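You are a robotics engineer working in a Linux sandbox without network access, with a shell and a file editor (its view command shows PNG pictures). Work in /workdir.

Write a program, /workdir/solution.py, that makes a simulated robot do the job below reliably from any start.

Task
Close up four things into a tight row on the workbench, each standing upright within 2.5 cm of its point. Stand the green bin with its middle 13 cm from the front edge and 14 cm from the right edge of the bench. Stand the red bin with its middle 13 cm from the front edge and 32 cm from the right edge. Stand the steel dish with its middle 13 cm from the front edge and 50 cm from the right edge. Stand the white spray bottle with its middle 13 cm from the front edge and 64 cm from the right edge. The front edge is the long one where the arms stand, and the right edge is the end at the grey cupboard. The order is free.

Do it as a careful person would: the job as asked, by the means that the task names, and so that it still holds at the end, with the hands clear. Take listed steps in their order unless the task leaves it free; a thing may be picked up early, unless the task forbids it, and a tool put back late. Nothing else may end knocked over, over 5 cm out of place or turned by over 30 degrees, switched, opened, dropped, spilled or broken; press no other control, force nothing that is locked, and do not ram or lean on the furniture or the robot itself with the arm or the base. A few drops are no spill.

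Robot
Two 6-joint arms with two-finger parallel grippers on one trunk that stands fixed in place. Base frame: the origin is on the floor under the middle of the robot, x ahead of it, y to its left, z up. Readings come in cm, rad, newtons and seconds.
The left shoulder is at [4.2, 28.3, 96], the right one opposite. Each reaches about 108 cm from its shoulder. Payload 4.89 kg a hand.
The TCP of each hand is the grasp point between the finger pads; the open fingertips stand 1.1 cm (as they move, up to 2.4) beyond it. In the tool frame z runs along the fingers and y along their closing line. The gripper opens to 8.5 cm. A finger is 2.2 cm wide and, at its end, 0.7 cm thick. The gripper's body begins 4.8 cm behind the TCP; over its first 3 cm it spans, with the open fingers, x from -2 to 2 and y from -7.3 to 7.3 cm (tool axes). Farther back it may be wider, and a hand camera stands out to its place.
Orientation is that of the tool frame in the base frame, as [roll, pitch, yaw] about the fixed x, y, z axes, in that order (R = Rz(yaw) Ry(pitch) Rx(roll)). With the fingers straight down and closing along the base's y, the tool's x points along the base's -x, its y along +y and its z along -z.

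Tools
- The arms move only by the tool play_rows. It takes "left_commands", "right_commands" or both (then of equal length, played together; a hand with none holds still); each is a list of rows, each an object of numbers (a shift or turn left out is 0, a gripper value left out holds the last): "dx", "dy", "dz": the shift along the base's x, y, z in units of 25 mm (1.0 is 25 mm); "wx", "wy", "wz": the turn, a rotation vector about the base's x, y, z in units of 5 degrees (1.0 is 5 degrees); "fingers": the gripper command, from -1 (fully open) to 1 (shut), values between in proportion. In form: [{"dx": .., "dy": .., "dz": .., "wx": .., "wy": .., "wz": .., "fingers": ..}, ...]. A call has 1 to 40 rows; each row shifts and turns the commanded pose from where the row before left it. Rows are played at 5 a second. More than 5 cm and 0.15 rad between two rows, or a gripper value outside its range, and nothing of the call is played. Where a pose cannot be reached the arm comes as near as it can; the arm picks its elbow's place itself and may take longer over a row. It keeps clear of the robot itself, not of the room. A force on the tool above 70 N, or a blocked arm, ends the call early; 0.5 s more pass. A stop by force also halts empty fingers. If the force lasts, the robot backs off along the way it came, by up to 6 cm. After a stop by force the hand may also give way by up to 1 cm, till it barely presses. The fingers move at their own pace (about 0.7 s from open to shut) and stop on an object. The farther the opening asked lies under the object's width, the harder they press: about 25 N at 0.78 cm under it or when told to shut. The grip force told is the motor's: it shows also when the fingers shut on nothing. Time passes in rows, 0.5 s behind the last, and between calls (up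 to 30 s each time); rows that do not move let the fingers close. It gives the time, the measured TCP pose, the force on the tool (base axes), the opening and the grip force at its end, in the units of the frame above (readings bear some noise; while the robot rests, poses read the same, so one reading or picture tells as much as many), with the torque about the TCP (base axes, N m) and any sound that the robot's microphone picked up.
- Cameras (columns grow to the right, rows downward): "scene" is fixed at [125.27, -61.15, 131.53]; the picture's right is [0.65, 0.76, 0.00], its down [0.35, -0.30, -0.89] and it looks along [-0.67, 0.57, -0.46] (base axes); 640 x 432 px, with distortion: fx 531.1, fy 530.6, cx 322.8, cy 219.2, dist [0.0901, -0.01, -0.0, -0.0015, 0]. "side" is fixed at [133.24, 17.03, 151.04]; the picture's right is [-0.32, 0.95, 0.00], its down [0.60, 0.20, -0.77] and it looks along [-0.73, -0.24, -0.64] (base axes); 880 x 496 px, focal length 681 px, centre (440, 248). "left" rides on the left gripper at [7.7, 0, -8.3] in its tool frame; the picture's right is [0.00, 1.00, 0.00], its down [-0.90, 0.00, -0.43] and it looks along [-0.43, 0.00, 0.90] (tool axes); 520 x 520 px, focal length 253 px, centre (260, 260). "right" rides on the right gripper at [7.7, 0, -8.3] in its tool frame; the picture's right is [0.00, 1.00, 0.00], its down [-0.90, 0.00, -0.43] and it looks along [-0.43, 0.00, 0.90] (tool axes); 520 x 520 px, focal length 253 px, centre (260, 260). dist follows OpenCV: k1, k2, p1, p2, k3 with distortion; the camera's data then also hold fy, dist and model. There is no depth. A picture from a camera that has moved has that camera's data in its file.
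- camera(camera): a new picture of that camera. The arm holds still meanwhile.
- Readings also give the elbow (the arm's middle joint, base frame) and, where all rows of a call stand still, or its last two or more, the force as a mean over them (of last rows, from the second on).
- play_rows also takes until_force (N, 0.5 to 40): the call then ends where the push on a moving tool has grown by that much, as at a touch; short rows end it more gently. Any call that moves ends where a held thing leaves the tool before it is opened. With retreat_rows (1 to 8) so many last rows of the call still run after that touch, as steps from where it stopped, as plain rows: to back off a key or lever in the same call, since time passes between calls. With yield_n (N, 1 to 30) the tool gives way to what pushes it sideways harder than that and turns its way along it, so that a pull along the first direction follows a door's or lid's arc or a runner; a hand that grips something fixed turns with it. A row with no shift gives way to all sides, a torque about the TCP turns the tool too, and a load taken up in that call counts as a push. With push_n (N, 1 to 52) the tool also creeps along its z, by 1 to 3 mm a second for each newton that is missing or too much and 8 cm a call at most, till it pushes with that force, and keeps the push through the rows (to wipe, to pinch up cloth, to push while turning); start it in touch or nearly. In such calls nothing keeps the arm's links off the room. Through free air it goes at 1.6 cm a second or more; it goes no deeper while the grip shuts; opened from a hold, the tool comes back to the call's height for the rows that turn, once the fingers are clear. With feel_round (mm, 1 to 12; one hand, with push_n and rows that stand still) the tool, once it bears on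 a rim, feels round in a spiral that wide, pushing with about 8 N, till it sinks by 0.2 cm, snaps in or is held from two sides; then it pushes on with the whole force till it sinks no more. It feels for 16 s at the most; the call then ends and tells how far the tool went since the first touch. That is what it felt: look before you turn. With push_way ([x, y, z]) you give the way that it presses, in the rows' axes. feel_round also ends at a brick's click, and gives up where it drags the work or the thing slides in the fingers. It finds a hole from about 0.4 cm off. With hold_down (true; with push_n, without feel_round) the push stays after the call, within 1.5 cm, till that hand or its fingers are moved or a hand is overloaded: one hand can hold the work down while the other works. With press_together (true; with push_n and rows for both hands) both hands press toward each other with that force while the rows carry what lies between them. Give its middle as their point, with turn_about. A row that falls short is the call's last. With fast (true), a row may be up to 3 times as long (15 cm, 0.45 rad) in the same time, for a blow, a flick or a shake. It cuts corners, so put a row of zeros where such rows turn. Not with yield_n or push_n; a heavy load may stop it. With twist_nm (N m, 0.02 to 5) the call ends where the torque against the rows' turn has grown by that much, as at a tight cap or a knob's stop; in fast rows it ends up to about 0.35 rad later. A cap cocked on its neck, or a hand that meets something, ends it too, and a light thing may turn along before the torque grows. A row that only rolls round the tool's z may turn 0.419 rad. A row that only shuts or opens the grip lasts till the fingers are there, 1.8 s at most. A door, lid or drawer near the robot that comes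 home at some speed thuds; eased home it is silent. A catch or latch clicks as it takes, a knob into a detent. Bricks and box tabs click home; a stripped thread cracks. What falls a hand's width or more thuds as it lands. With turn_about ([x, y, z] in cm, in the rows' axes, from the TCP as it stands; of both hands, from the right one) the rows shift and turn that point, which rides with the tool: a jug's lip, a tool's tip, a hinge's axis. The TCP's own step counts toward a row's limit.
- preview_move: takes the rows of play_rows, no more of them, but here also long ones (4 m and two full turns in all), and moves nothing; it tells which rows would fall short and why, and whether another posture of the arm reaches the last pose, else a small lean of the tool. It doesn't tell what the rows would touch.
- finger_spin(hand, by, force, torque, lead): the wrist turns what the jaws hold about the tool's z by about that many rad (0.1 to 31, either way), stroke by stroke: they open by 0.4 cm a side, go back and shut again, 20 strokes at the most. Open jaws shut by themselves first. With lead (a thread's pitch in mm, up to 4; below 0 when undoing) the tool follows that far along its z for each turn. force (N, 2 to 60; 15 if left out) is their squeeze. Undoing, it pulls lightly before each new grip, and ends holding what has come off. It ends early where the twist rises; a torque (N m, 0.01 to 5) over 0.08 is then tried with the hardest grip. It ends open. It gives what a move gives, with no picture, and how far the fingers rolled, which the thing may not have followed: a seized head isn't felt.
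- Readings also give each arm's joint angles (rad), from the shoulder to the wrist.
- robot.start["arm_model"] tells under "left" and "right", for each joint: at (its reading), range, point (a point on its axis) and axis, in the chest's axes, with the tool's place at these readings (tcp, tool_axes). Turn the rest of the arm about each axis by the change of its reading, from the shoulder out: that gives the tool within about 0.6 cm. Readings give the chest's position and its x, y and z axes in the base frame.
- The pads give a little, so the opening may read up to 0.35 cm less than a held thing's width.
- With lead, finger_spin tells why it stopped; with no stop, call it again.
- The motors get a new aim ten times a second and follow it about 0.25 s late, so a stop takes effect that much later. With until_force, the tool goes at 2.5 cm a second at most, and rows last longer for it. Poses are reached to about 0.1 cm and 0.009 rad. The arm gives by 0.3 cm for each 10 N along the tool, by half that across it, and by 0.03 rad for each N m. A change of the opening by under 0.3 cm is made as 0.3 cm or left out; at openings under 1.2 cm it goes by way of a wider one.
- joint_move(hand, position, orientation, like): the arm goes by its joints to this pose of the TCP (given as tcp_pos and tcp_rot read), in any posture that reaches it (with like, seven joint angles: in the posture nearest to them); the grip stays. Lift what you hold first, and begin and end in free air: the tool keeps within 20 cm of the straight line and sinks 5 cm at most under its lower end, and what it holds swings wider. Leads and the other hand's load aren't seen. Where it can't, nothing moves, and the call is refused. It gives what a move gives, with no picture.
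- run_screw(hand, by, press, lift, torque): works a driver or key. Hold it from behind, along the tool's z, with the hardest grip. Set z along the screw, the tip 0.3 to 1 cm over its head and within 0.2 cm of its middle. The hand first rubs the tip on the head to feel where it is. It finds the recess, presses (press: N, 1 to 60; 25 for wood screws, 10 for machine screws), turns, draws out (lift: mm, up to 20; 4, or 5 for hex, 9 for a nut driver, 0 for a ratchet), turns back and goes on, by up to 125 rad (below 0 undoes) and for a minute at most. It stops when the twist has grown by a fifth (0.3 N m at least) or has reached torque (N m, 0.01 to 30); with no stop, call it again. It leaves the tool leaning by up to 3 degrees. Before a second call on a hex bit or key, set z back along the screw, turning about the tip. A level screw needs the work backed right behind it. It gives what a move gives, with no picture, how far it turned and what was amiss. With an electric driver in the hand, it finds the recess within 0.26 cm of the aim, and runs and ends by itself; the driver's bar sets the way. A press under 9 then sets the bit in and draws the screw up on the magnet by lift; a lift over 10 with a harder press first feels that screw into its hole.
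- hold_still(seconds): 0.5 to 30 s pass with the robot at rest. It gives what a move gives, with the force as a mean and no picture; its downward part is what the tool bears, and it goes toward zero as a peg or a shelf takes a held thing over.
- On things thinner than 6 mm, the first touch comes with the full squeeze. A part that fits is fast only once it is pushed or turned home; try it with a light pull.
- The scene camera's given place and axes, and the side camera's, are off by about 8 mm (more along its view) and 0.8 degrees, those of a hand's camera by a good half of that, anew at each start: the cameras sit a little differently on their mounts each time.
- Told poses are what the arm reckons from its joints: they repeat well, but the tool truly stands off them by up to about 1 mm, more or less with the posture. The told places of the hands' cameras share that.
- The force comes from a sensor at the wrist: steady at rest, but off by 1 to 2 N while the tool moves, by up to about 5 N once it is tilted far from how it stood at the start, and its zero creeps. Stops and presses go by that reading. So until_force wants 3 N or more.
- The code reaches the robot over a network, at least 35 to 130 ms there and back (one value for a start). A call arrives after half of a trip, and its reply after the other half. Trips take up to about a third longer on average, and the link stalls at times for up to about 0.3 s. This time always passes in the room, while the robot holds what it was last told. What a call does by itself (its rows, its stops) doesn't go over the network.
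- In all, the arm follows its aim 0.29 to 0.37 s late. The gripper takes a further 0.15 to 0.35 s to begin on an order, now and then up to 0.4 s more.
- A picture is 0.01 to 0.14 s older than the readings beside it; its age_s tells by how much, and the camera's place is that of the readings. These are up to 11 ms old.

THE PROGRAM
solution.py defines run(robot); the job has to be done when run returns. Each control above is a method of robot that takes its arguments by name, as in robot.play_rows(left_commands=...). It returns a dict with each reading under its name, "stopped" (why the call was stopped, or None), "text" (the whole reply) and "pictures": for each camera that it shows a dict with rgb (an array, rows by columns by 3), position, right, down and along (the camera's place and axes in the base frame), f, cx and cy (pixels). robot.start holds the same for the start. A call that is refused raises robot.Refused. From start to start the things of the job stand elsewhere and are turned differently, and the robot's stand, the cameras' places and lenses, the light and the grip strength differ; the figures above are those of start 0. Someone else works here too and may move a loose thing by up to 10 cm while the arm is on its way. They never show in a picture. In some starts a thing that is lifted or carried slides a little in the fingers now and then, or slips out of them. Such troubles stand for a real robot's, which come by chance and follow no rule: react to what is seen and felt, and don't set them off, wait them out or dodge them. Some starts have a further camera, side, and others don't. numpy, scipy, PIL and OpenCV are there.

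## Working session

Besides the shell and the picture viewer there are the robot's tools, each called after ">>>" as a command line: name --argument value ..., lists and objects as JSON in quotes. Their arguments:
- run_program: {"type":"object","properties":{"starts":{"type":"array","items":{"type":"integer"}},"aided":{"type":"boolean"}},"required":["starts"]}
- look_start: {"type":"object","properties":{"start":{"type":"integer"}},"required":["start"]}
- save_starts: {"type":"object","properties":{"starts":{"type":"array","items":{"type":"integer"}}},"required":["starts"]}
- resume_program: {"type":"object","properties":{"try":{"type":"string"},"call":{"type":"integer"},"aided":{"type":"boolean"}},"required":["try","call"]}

Start 0 reads:
time: 0.0
left_tcp_pos: [61.09, 21.4, 105.95]
left_tcp_rot: [3.142, -0.002, 3.142]
left_contact_force: [0.0, 0.0, 0.0]
left_ft_torque: [0.0, 0.0, 0.0]
left_gripper_width: 8.53
left_grasp_force: 0.0
left_joint angles: [0.127, 0.208, 0.0, 1.553, 1.761, 1.571, 0.127]
left_elbow: [14.59, 40.19, 137.59]
right_tcp_pos: [54.63, -26.06, 106.16]
right_tcp_rot: [-3.142, 0.002, -3.14]
right_contact_force: [0.0, 0.0, 0.0]
right_ft_torque: [0.0, 0.0, 0.0]
right_gripper_width: 8.53
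right_grasp_force: 0.0
right_joint angles: [0.052, 0.024, 0.0, 1.756, 1.78, 1.571, 0.051]
right_elbow: [7.02, -41.18, 138.51]
chest position: [-0.01, -0.0, 96.01]
chest axes: [[1.0, -0.0002, 0.0], [0.0002, 1.0, 0.0], [0.0, 0.0, 1.0]]
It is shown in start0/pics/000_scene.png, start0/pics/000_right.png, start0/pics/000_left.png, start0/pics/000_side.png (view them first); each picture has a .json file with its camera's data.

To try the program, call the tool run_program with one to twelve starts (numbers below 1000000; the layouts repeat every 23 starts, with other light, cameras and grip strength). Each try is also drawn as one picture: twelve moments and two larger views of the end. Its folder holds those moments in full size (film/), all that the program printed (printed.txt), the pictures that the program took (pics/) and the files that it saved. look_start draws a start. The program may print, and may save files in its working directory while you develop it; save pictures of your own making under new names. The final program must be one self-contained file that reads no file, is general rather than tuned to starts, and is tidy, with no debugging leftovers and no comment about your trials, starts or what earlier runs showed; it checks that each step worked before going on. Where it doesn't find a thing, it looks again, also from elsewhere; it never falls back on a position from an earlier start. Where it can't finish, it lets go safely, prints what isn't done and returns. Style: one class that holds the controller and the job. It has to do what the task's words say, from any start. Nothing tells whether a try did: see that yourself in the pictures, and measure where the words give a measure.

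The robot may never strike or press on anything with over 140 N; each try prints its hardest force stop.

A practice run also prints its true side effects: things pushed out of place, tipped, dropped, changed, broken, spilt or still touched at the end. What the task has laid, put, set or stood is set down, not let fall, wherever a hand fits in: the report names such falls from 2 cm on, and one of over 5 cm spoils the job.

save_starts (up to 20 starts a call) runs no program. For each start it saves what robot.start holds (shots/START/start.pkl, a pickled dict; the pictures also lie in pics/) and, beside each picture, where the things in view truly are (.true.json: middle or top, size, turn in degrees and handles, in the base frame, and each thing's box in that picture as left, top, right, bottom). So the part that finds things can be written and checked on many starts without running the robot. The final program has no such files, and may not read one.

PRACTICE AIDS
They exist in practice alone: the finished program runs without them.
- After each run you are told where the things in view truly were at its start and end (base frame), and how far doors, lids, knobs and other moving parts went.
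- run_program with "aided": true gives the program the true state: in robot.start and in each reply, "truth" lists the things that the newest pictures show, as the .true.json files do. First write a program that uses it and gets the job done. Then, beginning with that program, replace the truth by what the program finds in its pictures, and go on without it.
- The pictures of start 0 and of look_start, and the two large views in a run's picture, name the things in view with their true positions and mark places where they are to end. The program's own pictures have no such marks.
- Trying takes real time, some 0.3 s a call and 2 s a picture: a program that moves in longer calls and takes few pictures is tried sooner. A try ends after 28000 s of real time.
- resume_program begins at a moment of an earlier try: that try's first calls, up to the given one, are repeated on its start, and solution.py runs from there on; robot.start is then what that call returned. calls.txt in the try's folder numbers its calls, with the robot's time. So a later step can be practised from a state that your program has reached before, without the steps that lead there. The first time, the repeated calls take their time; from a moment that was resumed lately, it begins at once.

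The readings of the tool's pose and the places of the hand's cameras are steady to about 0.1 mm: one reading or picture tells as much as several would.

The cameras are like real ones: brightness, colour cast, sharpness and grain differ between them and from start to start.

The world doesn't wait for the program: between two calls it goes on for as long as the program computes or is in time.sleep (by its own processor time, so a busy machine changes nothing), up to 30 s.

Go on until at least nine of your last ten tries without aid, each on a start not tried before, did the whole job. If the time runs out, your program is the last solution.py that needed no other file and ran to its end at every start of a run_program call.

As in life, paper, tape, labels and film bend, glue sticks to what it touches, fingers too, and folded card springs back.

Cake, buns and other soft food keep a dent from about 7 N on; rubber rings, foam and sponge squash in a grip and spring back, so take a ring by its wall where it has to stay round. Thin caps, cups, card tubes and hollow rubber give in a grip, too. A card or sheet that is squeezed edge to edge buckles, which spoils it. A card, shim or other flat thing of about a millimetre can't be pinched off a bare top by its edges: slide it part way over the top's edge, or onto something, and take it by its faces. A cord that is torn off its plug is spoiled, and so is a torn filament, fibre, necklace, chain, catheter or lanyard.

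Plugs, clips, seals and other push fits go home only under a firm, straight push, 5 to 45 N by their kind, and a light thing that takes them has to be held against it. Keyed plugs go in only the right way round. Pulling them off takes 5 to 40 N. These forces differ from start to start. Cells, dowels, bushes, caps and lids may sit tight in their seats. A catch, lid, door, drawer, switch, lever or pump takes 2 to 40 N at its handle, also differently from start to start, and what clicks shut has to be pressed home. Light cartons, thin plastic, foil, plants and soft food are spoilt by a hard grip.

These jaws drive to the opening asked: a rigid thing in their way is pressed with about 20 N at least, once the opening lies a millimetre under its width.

```bash
cd /workdir; ls -laR . | head -50; cat start0/pics/*.json; nproc; free -g; python3 -c "import cv2, scipy, numpy, sys; print(cv2.__version__, scipy.__version__, numpy.__version__, sys.version)"
```

```text
.:
total 16
drwxr-xr-x  4 agent agent 4096 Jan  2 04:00 .
drwxr-xr-x 22 root  root  4096 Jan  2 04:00 ..
drwxr-xr-x  2 agent agent 4096 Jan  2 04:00 pics
drwxr-xr-x  3 agent agent 4096 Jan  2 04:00 start0

./pics:
total 8
drwxr-xr-x 2 agent agent 4096 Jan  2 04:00 .
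drwxr-xr-x 4 agent agent 4096 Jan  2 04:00 ..

./start0:
total 12
drwxr-xr-x 3 agent agent 4096 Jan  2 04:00 .
drwxr-xr-x 4 agent agent 4096 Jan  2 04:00 ..
drwxr-xr-x 2 agent agent 4096 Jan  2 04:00 pics

./start0/pics:
total 1788
drwxr-xr-x 2 agent agent   4096 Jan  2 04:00 .
drwxr-xr-x 3 agent agent   4096 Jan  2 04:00 ..
-rw-r--r-- 1 agent agent    192 Jan  1  1970 000_left.json
-rw-r--r-- 1 agent agent 405928 Jan  1  1970 000_left.png
-rw-r--r-- 1 agent agent    195 Jan  1  1970 000_right.json
-rw-r--r-- 1 agent agent 365499 Jan  1  1970 000_right.png
-rw-r--r-- 1 agent agent    271 Jan  1  1970 000_scene.json
-rw-r--r-- 1 agent agent 426668 Jan  1  1970 000_scene.png
-rw-r--r-- 1 agent agent    196 Jan  1  1970 000_side.json
-rw-r--r-- 1 agent agent 594995 Jan  1  1970 000_side.png
{"position": [53.3, 21.55, 114.25], "right": [0.0007, 1.0, -0.0007], "down": [0.903, -0.0004, 0.4297], "along": [0.4297, -0.0009, -0.903], "f": 252.6, "cx": 260.0, "cy": 260.0, "age_s": 0.088}{"position": [46.87, -26.22, 114.55], "right": [-0.0011, 1.0, -0.0004], "down": [0.9022, 0.0011, 0.4315], "along": [0.4315, 0.0002, -0.9022], "f": 252.6, "cx": 260.0, "cy": 260.0, "age_s": 0.083}{"position": [125.27, -61.15, 131.53], "right": [0.6486, 0.7611, 0.0], "down": [0.3531, -0.3009, -0.8859], "along": [-0.6743, 0.5746, -0.464], "f": 531.1, "cx": 322.8, "cy": 219.2, "fy": 530.6, "dist": [0.0901, -0.01, -0.0, -0.0015, 0], "model": "radial", "age_s": 0.087}{"position": [133.24, 17.03, 151.04], "right": [-0.3159, 0.9488, 0.0], "down": [0.6028, 0.2007, -0.7722], "along": [-0.7327, -0.244, -0.6353], "f": 681.4, "cx": 440.0, "cy": 248.0, "age_s": 0.083}2
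               total        used        free      shared  buff/cache   available
Mem:               3           0           3           0           0           3
Swap:              0           0           0
4.12.0 1.16.1 2.3.5 3.13.15 (main, Aug  5 2026, 12:25:43) [GCC 15.3.0]
```

View /workdir/start0/pics/000_scene.png

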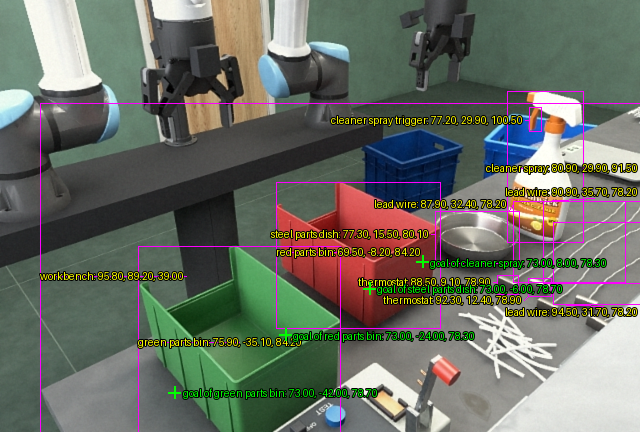

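View /workdir/start0/pics/000_side.png

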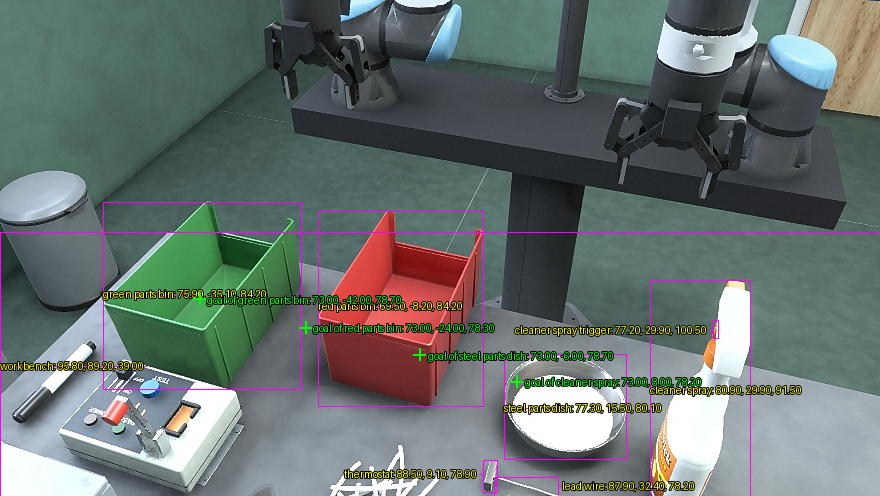

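View /workdir/start0/pics/000_left.png

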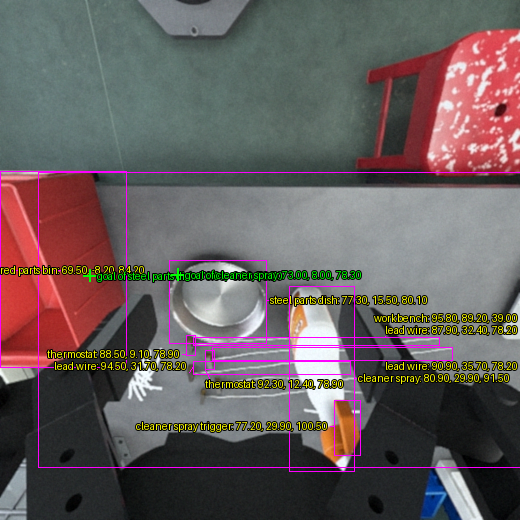

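View /workdir/start0/pics/000_right.png

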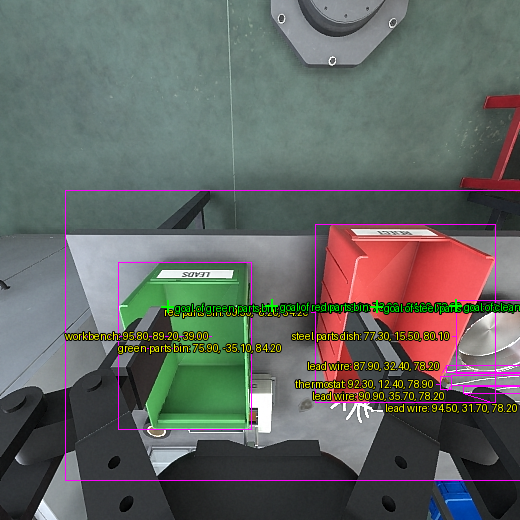

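>>> save_starts --starts '[0,1,2,3,4,5,6,7,8,9,10,11,12,13,14,15,16,17,18,19]'

```text
shots/0: start.pkl, pics/000_scene.true.json, pics/000_right.true.json, pics/000_left.true.json, pics/000_side.true.json
shots/1: start.pkl, pics/000_scene.true.json, pics/000_right.true.json, pics/000_left.true.json, pics/000_side.true.json
shots/2: start.pkl, pics/000_scene.true.json, pics/000_right.true.json, pics/000_left.true.json, pics/000_side.true.json
shots/3: start.pkl, pics/000_scene.true.json, pics/000_right.true.json, pics/000_left.true.json, pics/000_side.true.json
shots/4: start.pkl, pics/000_scene.true.json, pics/000_right.true.json, pics/000_left.true.json, pics/000_side.true.json
shots/5: start.pkl, pics/000_scene.true.json, pics/000_right.true.json, pics/000_left.true.json, pics/000_side.true.json
shots/6: start.pkl, pics/000_scene.true.json, pics/000_right.true.json, pics/000_left.true.json, pics/000_side.true.json
shots/7: start.pkl, pics/000_scene.true.json, pics/000_right.true.json, pics/000_left.true.json, pics/000_side.true.json
shots/8: start.pkl, pics/000_scene.true.json, pics/000_right.true.json, pics/000_left.true.json, pics/000_side.true.json
shots/9: start.pkl, pics/000_scene.true.json, pics/000_right.true.json, pics/000_left.true.json, pics/000_side.true.json
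shots/10: start.pkl, pics/000_scene.true.json, pics/000_right.true.json, pics/000_left.true.json, pics/000_side.true.json
shots/11: start.pkl, pics/000_scene.true.json, pics/000_right.true.json, pics/000_left.true.json, pics/000_side.true.json
shots/12: start.pkl, pics/000_scene.true.json, pics/000_right.true.json, pics/000_left.true.json, pics/000_side.true.json
shots/13: start.pkl, pics/000_scene.true.json, pics/000_right.true.json, pics/000_left.true.json, pics/000_side.true.json
shots/14: start.pkl, pics/000_scene.true.json, pics/000_right.true.json, pics/000_left.true.json, pics/000_side.true.json
shots/15: start.pkl, pics/000_scene.true.json, pics/000_right.true.json, pics/000_left.true.json, pics/000_side.true.json
shots/16: start.pkl, pics/000_scene.true.json, pics/000_right.true.json, pics/000_left.true.json, pics/000_side.true.json
shots/17: start.pkl, pics/000_scene.true.json, pics/000_right.true.json, pics/000_left.true.json, pics/000_side.true.json
shots/18: start.pkl, pics/000_scene.true.json, pics/000_right.true.json, pics/000_left.true.json, pics/000_side.true.json
shots/19: start.pkl, pics/000_scene.true.json, pics/000_right.true.json, pics/000_left.true.json, pics/000_side.true.json
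```

```bash
cd /workdir; ls shots/0 shots/0/pics; for f in shots/0/pics/*.true.json; do echo $f; cat $f; echo; done; python3 -c "
import pickle
d=pickle.load(open('shots/0/start.pkl','rb'))
for k,v in d.items():
    if k=='pictures':
        for c,p in v.items():
            print(c,{kk:(vv if kk!='rgb' else vv.shape) for kk,vv in p.items()})
    else: print(k,':',v)
"
```

```text
shots/0:
pics
start.pkl

shots/0/pics:
000_left.json
000_left.png
000_left.true.json
000_right.json
000_right.png
000_right.true.json
000_scene.json
000_scene.png
000_scene.true.json
000_side.json
000_side.png
000_side.true.json
shots/0/pics/000_left.true.json
{"time_s": 0.0, "things": [{"name": "green parts bin", "centre": [75.9, -35.1, 84.2], "size": [15.0, 23.5, 12.5], "yaw": -90.0, "tilt": 0, "foot_top_z": [78.0, 90.5], "handles": [[64.4, -35.1, 84.5]]}, {"name": "workbench", "centre": [95.8, 89.2, 39.0], "size": [290.5, 71.5, 78.0], "yaw": -90.0, "tilt": 0, "foot_top_z": [0.0, 78.0], "box": [38, 172, 520, 467]}, {"name": "red parts bin", "centre": [69.5, -8.2, 84.2], "size": [15.0, 23.5, 12.5], "yaw": -90.0, "tilt": 0, "foot_top_z": [78.0, 90.5], "handles": [[58.0, -8.2, 84.5]], "box": [0, 171, 126, 367]}, {"name": "steel parts dish", "centre": [77.3, 15.5, 80.1], "size": [15.0, 14.6, 4.2], "yaw": -8.0, "tilt": 0, "foot_top_z": [78.0, 82.2], "box": [169, 260, 266, 343]}, {"name": "cleaner spray", "centre": [80.9, 29.9, 91.5], "size": [11.1, 5.8, 27.0], "yaw": 0.0, "tilt": 0, "foot_top_z": [78.0, 105.0], "box": [289, 286, 354, 471]}, {"name": "cleaner spray trigger", "centre": [77.2, 29.9, 100.5], "handles": [[76.5, 29.9, 100.0]], "moves": "turns", "axis": [0.0, -1.0, 0.0], "pivot": [77.6, 29.9, 102.8], "now": -0.0, "shut_open": [0.0, 20.0], "box": [334, 400, 360, 455]}, {"name": "lead wire",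 "centre": [87.9, 32.4, 78.2], "corners": [[88.5, 9.5, 78.9], [87.2, 55.4, 78.1], [87.2, 55.4, 78.1], [88.5, 9.5, 78.9]], "top_z": 78.9, "box": [193, 337, 439, 345]}, {"name": "thermostat", "centre": [88.5, 9.1, 78.9], "size": [3.0, 0.9, 1.8], "yaw": 2.0, "tilt": 0, "foot_top_z": [78.0, 79.8], "box": [186, 335, 195, 355]}, {"name": "thermostat", "centre": [92.3, 12.4, 78.9], "size": [3.0, 0.9, 1.8], "yaw": 7.0, "tilt": 0, "foot_top_z": [78.0, 79.8], "box": [205, 350, 214, 369]}, {"name": "lead wire", "centre": [90.9, 35.7, 78.2], "corners": [[92.2, 12.8, 78.9], [89.7, 58.5, 78.1], [89.7, 58.5, 78.1], [92.2, 12.8, 78.9]], "top_z": 78.9, "box": [212, 347, 452, 360]}, {"name": "lead wire", "centre": [94.5, 31.7, 78.2], "corners": [[95.9, 8.8, 78.9], [95.7, 54.5, 78.1], [95.7, 54.5, 78.1], [95.9, 8.8, 78.9]], "top_z": 78.9, "box": [193, 361, 350, 374]}]}
shots/0/pics/000_right.true.json
{"time_s": 0.0, "things": [{"name": "green parts bin", "centre": [75.9, -35.1, 84.2], "size": [15.0, 23.5, 12.5], "yaw": -90.0, "tilt": 0, "foot_top_z": [78.0, 90.5], "handles": [[64.4, -35.1, 84.5]], "box": [118, 262, 251, 429]}, {"name": "workbench", "centre": [95.8, 89.2, 39.0], "size": [290.5, 71.5, 78.0], "yaw": -90.0, "tilt": 0, "foot_top_z": [0.0, 78.0], "box": [65, 190, 520, 480]}, {"name": "red parts bin", "centre": [69.5, -8.2, 84.2], "size": [15.0, 23.5, 12.5], "yaw": -90.0, "tilt": 0, "foot_top_z": [78.0, 90.5], "handles": [[58.0, -8.2, 84.5]], "box": [315, 224, 495, 402]}, {"name": "steel parts dish", "centre": [77.3, 15.5, 80.1], "size": [15.0, 14.6, 4.2], "yaw": -8.0, "tilt": 0, "foot_top_z": [78.0, 82.2], "box": [456, 300, 520, 373]}, {"name": "cleaner spray", "centre": [80.9, 29.9, 91.5], "size": [11.1, 5.8, 27.0], "yaw": 0.0, "tilt": 0, "foot_top_z": [78.0, 105.0]}, {"name":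 "cleaner spray trigger", "centre": [77.2, 29.9, 100.5], "handles": [[76.5, 29.9, 100.0]], "moves": "turns", "axis": [0.0, -1.0, 0.0], "pivot": [77.6, 29.9, 102.8], "now": -0.0, "shut_open": [0.0, 20.0]}, {"name": "lead wire", "centre": [87.9, 32.4, 78.2], "corners": [[88.5, 9.5, 78.9], [87.2, 55.4, 78.1], [87.2, 55.4, 78.1], [88.5, 9.5, 78.9]], "top_z": 78.9, "box": [446, 365, 520, 372]}, {"name": "thermostat", "centre": [88.5, 9.1, 78.9], "size": [3.0, 0.9, 1.8], "yaw": 2.0, "tilt": 0, "foot_top_z": [78.0, 79.8]}, {"name": "thermostat", "centre": [92.3, 12.4, 78.9], "size": [3.0, 0.9, 1.8], "yaw": 7.0, "tilt": 0, "foot_top_z": [78.0, 79.8], "box": [440, 376, 451, 389]}, {"name": "lead wire", "centre": [90.9, 35.7, 78.2], "corners": [[92.2, 12.8, 78.9], [89.7, 58.5, 78.1], [89.7, 58.5, 78.1], [92.2, 12.8, 78.9]], "top_z": 78.9, "box": [451, 375, 520, 385]}, {"name": "lead wire", "centre": [94.5, 31.7, 78.2], "corners": [[95.9, 8.8, 78.9], [95.7, 54.5, 78.1], [95.7, 54.5, 78.1], [95.9, 8.8, 78.9]], "top_z": 78.9, "box": [463, 386, 520, 393]}]}
shots/0/pics/000_scene.true.json
{"time_s": 0.0, "things": [{"name": "green parts bin", "centre": [75.9, -35.1, 84.2], "size": [15.0, 23.5, 12.5], "yaw": -90.0, "tilt": 0, "foot_top_z": [78.0, 90.5], "handles": [[64.4, -35.1, 84.5]], "box": [138, 246, 340, 443]}, {"name": "workbench", "centre": [95.8, 89.2, 39.0], "size": [290.5, 71.5, 78.0], "yaw": -90.0, "tilt": 0, "foot_top_z": [0.0, 78.0], "box": [40, 103, 657, 446]}, {"name": "red parts bin", "centre": [69.5, -8.2, 84.2], "size": [15.0, 23.5, 12.5], "yaw": -90.0, "tilt": 0, "foot_top_z": [78.0, 90.5], "handles": [[58.0, -8.2, 84.5]], "box": [276, 182, 440, 328]}, {"name": "steel parts dish", "centre": [77.3, 15.5, 80.1], "size": [15.0, 14.6, 4.2], "yaw": -8.0, "tilt": 0, "foot_top_z":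 [78.0, 82.2], "box": [435, 211, 519, 263]}, {"name": "cleaner spray", "centre": [80.9, 29.9, 91.5], "size": [11.1, 5.8, 27.0], "yaw": 0.0, "tilt": 0, "foot_top_z": [78.0, 105.0], "box": [507, 91, 583, 242]}, {"name": "cleaner spray trigger", "centre": [77.2, 29.9, 100.5], "handles": [[76.5, 29.9, 100.0]], "moves": "turns", "axis": [0.0, -1.0, 0.0], "pivot": [77.6, 29.9, 102.8], "now": -0.0, "shut_open": [0.0, 20.0], "box": [529, 107, 541, 131]}, {"name": "lead wire", "centre": [87.9, 32.4, 78.2], "corners": [[88.5, 9.5, 78.9], [87.2, 55.4, 78.1], [87.2, 55.4, 78.1], [88.5, 9.5, 78.9]], "top_z": 78.9, "box": [513, 201, 625, 282]}, {"name": "thermostat", "centre": [88.5, 9.1, 78.9], "size": [3.0, 0.9, 1.8], "yaw": 2.0, "tilt": 0, "foot_top_z": [78.0, 79.8], "box": [497, 275, 518, 294]}, {"name": "thermostat", "centre": [92.3, 12.4, 78.9], "size": [3.0, 0.9, 1.8], "yaw": 7.0, "tilt": 0, "foot_top_z": [78.0, 79.8], "box": [528, 278, 551, 296]}, {"name": "lead wire", "centre": [90.9, 35.7, 78.2], "corners": [[92.2, 12.8, 78.9], [89.7, 58.5, 78.1], [89.7, 58.5, 78.1], [92.2, 12.8, 78.9]], "top_z": 78.9, "box": [543, 201, 645, 283]}, {"name": "lead wire", "centre": [94.5, 31.7, 78.2], "corners": [[95.9, 8.8, 78.9], [95.7, 54.5, 78.1], [95.7, 54.5, 78.1], [95.9, 8.8, 78.9]], "top_z": 78.9, "box": [553, 222, 653, 304]}]}
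shots/0/pics/000_side.true.json
{"time_s": 0.0, "things": [{"name": "green parts bin", "centre": [75.9, -35.1, 84.2], "size": [15.0, 23.5, 12.5], "yaw": -90.0, "tilt": 0, "foot_top_z": [78.0, 90.5], "handles": [[64.4, -35.1, 84.5]], "box": [103, 202, 301, 389]}, {"name": "workbench", "centre": [95.8, 89.2, 39.0], "size": [290.5, 71.5, 78.0], "yaw": -90.0, "tilt": 0, "foot_top_z": [0.0, 78.0], "box": [0, 232, 880, 496]}, {"name": "red parts bin", "centre": [69.5, -8.2, 84.2], "size": [15.0, 23.5, 12.5], "yaw": -90.0, "tilt": 0, "foot_top_z": [78.0, 90.5], "handles": [[58.0, -8.2, 84.5]], "box": [318, 211, 483, 406]}, {"name": "steel parts dish", "centre": [77.3, 15.5, 80.1], "size": [15.0, 14.6, 4.2], "yaw": -8.0, "tilt": 0, "foot_top_z": [78.0, 82.2], "box": [504, 354, 626, 459]}, {"name": "cleaner spray", "centre": [80.9, 29.9, 91.5], "size": [11.1, 5.8, 27.0], "yaw": 0.0, "tilt": 0, "foot_top_z": [78.0, 105.0], "box": [650, 280, 750, 496]}, {"name": "cleaner spray trigger", "centre": [77.2, 29.9, 100.5], "handles": [[76.5, 29.9, 100.0]], "moves": "turns", "axis": [0.0, -1.0, 0.0], "pivot": [77.6, 29.9, 102.8], "now": -0.0, "shut_open": [0.0, 20.0], "box": [713, 320, 718, 338]}, {"name": "lead wire", "centre": [87.9, 32.4, 78.2], "corners": [[88.5, 9.5, 78.9], [87.2, 55.4, 78.1], [87.2, 55.4, 78.1], [88.5, 9.5, 78.9]], "top_z": 78.9, "box": [494, 477, 558, 496]}, {"name": "thermostat", "centre": [88.5, 9.1, 78.9], "size": [3.0, 0.9, 1.8], "yaw": 2.0, "tilt": 0, "foot_top_z": [78.0, 79.8], "box": [483, 460, 497, 492]}, {"name": "thermostat", "centre": [92.3, 12.4, 78.9], "size": [3.0, 0.9, 1.8], "yaw": 7.0, "tilt": 0, "foot_top_z": [78.0, 79.8]}, {"name": "lead wire", "centre": [90.9, 35.7, 78.2], "corners": [[92.2, 12.8, 78.9], [89.7, 58.5, 78.1], [89.7, 58.5, 78.1], [92.2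, 12.8, 78.9]], "top_z": 78.9}, {"name": "lead wire", "centre": [94.5, 31.7, 78.2], "corners": [[95.9, 8.8, 78.9], [95.7, 54.5, 78.1], [95.7, 54.5, 78.1], [95.9, 8.8, 78.9]], "top_z": 78.9}]}
stopped : None
text : time: 0.0
left_tcp_pos: [61.09, 21.4, 105.95]
left_tcp_rot: [3.142, -0.002, 3.142]
left_contact_force: [0.0, 0.0, 0.0]
left_ft_torque: [0.0, 0.0, 0.0]
left_gripper_width: 8.53
left_grasp_force: 0.0
left_joint angles: [0.127, 0.208, 0.0, 1.553, 1.761, 1.571, 0.127]
left_elbow: [14.59, 40.19, 137.59]
right_tcp_pos: [54.63, -26.06, 106.16]
right_tcp_rot: [-3.142, 0.002, -3.14]
right_contact_force: [0.0, 0.0, 0.0]
right_ft_torque: [0.0, 0.0, 0.0]
right_gripper_width: 8.53
right_grasp_force: 0.0
right_joint angles: [0.052, 0.024, 0.0, 1.756, 1.78, 1.571, 0.051]
right_elbow: [7.02, -41.18, 138.51]
chest position: [-0.01, -0.0, 96.01]
chest axes: [[1.0, -0.0002, 0.0], [0.0002, 1.0, 0.0], [0.0, 0.0, 1.0]]
time : 0.0
left_tcp_pos : [61.09, 21.4, 105.95]
left_tcp_rot : [3.142, -0.002, 3.142]
left_contact_force : [0.0, 0.0, 0.0]
left_ft_torque : [0.0, 0.0, 0.0]
left_gripper_width : 8.53
left_grasp_force : 0.0
left_joint angles : [0.127, 0.208, 0.0, 1.553, 1.761, 1.571, 0.127]
left_elbow : [14.59, 40.19, 137.59]
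right_tcp_pos : [54.63, -26.06, 106.16]
right_tcp_rot : [-3.142, 0.002, -3.14]
right_contact_force : [0.0, 0.0, 0.0]
right_ft_torque : [0.0, 0.0, 0.0]
right_gripper_width : 8.53
right_grasp_force : 0.0
right_joint angles : [0.052, 0.024, 0.0, 1.756, 1.78, 1.571, 0.051]
right_elbow : [7.02, -41.18, 138.51]
chest position : [-0.01, -0.0, 96.01]
chest axes : [[1.0, -0.0002, 0.0], [0.0002, 1.0, 0.0], [0.0, 0.0, 1.0]]
scene {'position': array([125.27, -61.15, 131.53]), 'right': array([0.6486, 0.7611, 0.    ]), 'down': array([ 0.3531, -0.3009, -0.8859]), 'along': array([-0.6743,  0.5746, -0.464 ]), 'f': 531.1, 'cx': 322.8, 'cy': 219.2, 'fy': 530.6, 'dist': array([ 0.0901, -0.01  , -0.    , -0.0015,  0.    ]), 'model': 'radial', 'age_s': 0.087, 'rgb': (432, 640, 3)}
right {'position': array([ 46.87, -26.22, 114.55]), 'right': array([-1.1e-03,  1.0e+00, -4.0e-04]), 'down': array([0.9022, 0.0011, 0.4315]), 'along': array([ 4.315e-01,  2.000e-04, -9.022e-01]), 'f': 252.6, 'cx': 260.0, 'cy': 260.0, 'age_s': 0.083, 'rgb': (520, 520, 3)}
left {'position': array([ 53.3 ,  21.55, 114.25]), 'right': array([ 7.e-04,  1.e+00, -7.e-04]), 'down': array([ 9.030e-01, -4.000e-04,  4.297e-01]), 'along': array([ 4.297e-01, -9.000e-04, -9.030e-01]), 'f': 252.6, 'cx': 260.0, 'cy': 260.0, 'age_s': 0.088, 'rgb': (520, 520, 3)}
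side {'position': array([133.24,  17.03, 151.04]), 'right': array([-0.3159,  0.9488,  0.    ]), 'down': array([ 0.6028,  0.2007, -0.7722]), 'along': array([-0.7327, -0.244 , -0.6353]), 'f': 681.4, 'cx': 440.0, 'cy': 248.0, 'age_s': 0.083, 'rgb': (496, 880, 3)}
arm_model : {'left': {'at': [0.12811, 0.20839, 0.0, 1.55299, 1.76034, 1.57097, 0.12776], 'range': [[-2.96706, 2.96706], [-1.65806, 1.95477], [0.0, 0.0], [0.03491, 2.86234], [-1.15192, 4.76475], [-2.96706, 2.96706], [-3.05433, 3.05433]], 'point': [[6.0, 42.0, 0.0], [4.24, 28.31, 0.0], [4.24, 28.31, 0.0], [14.63, 40.18, 41.58], [52.81, 35.27, 34.15], [51.19, 22.67, 34.15], [61.09, 21.4, 24.14]], 'axis': [[0.0, 0.0, -1.0], [0.1277, 0.9918, 0.0], [0.0, 0.0, 0.0], [0.1277, 0.9918, 0.0], [-0.1277, -0.9918, 0.0], [0.9918, -0.1277, -0.001], [0.001, -0.0003, 1.0]], 'slides': [False, False, False, False, False, False, False], 'tcp': [61.08, 21.4, 9.94], 'tool_axes': [[-1.0, 0.0003, 0.001], [0.0003, 1.0, 0.0003], [-0.001, 0.0003, -1.0]]}, 'right': {'at': [0.05184, 0.02443, 0.0, 1.7551, 1.78058, 1.57027, 0.05061], 'range': [[-2.96706, 2.96706], [-1.65806, 1.95477], [0.0, 0.0], [0.03491, 2.86234], [-1.15192, 4.76475], [-2.96706, 2.96706], [-3.05433, 3.05433]], 'point': [[6.0, -42.0, 0.0], [5.29, -28.22, 0.0], [5.29, -28.22, 0.0], [7.0, -41.25, 42.49], [45.3, -39.26, 34.36], [44.64, -26.58, 34.36], [54.64, -26.06, 24.37]], 'axis': [[0.0, 0.0, 1.0], [-0.0518, 0.9987, 0.0], [0.0, 0.0, 0.0], [-0.0518, 0.9987, 0.0], [0.0518, -0.9987, 0.0], [-0.9987, -0.0518, -0.001], [0.001, 0.0006, -1.0]], 'slides': [False, False, False, False, False, False, False], 'tcp': [54.65, -26.05, 10.17], 'tool_axes': [[-1.0, -0.0012, -0.001], [-0.0012, 1.0, 0.0006], [0.001, 0.0006, -1.0]]}}
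```

>>> save_starts --starts '[20,21,22,23,24,25,26,27,28,29,30,31,32,33,34,35,36,37,38,39]'

```text
shots/20: start.pkl, pics/000_scene.true.json, pics/000_right.true.json, pics/000_left.true.json, pics/000_side.true.json
shots/21: start.pkl, pics/000_scene.true.json, pics/000_right.true.json, pics/000_left.true.json, pics/000_side.true.json
shots/22: start.pkl, pics/000_scene.true.json, pics/000_right.true.json, pics/000_left.true.json, pics/000_side.true.json
shots/23: start.pkl, pics/000_scene.true.json, pics/000_right.true.json, pics/000_left.true.json, pics/000_side.true.json
shots/24: start.pkl, pics/000_scene.true.json, pics/000_right.true.json, pics/000_left.true.json, pics/000_side.true.json
shots/25: start.pkl, pics/000_scene.true.json, pics/000_right.true.json, pics/000_left.true.json, pics/000_side.true.json
shots/26: start.pkl, pics/000_scene.true.json, pics/000_right.true.json, pics/000_left.true.json, pics/000_side.true.json
shots/27: start.pkl, pics/000_scene.true.json, pics/000_right.true.json, pics/000_left.true.json, pics/000_side.true.json
shots/28: start.pkl, pics/000_scene.true.json, pics/000_right.true.json, pics/000_left.true.json, pics/000_side.true.json
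shots/29: start.pkl, pics/000_scene.true.json, pics/000_right.true.json, pics/000_left.true.json, pics/000_side.true.json
shots/30: start.pkl, pics/000_scene.true.json, pics/000_right.true.json, pics/000_left.true.json, pics/000_side.true.json
shots/31: start.pkl, pics/000_scene.true.json, pics/000_right.true.json, pics/000_left.true.json, pics/000_side.true.json
shots/32: start.pkl, pics/000_scene.true.json, pics/000_right.true.json, pics/000_left.true.json, pics/000_side.true.json
shots/33: start.pkl, pics/000_scene.true.json, pics/000_right.true.json, pics/000_left.true.json, pics/000_side.true.json
shots/34: start.pkl, pics/000_scene.true.json, pics/000_right.true.json, pics/000_left.true.json, pics/000_side.true.json
shots/35: start.pkl, pics/000_scene.true.json, pics/000_right.true.json, pics/000_left.true.json, pics/000_side.true.json
shots/36: start.pkl, pics/000_scene.true.json, pics/000_right.true.json, pics/000_left.true.json, pics/000_side.true.json
shots/37: start.pkl, pics/000_scene.true.json, pics/000_right.true.json, pics/000_left.true.json, pics/000_side.true.json
shots/38: start.pkl, pics/000_scene.true.json, pics/000_right.true.json, pics/000_left.true.json, pics/000_side.true.json
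shots/39: start.pkl, pics/000_scene.true.json, pics/000_right.true.json, pics/000_left.true.json, pics/000_side.true.json
```

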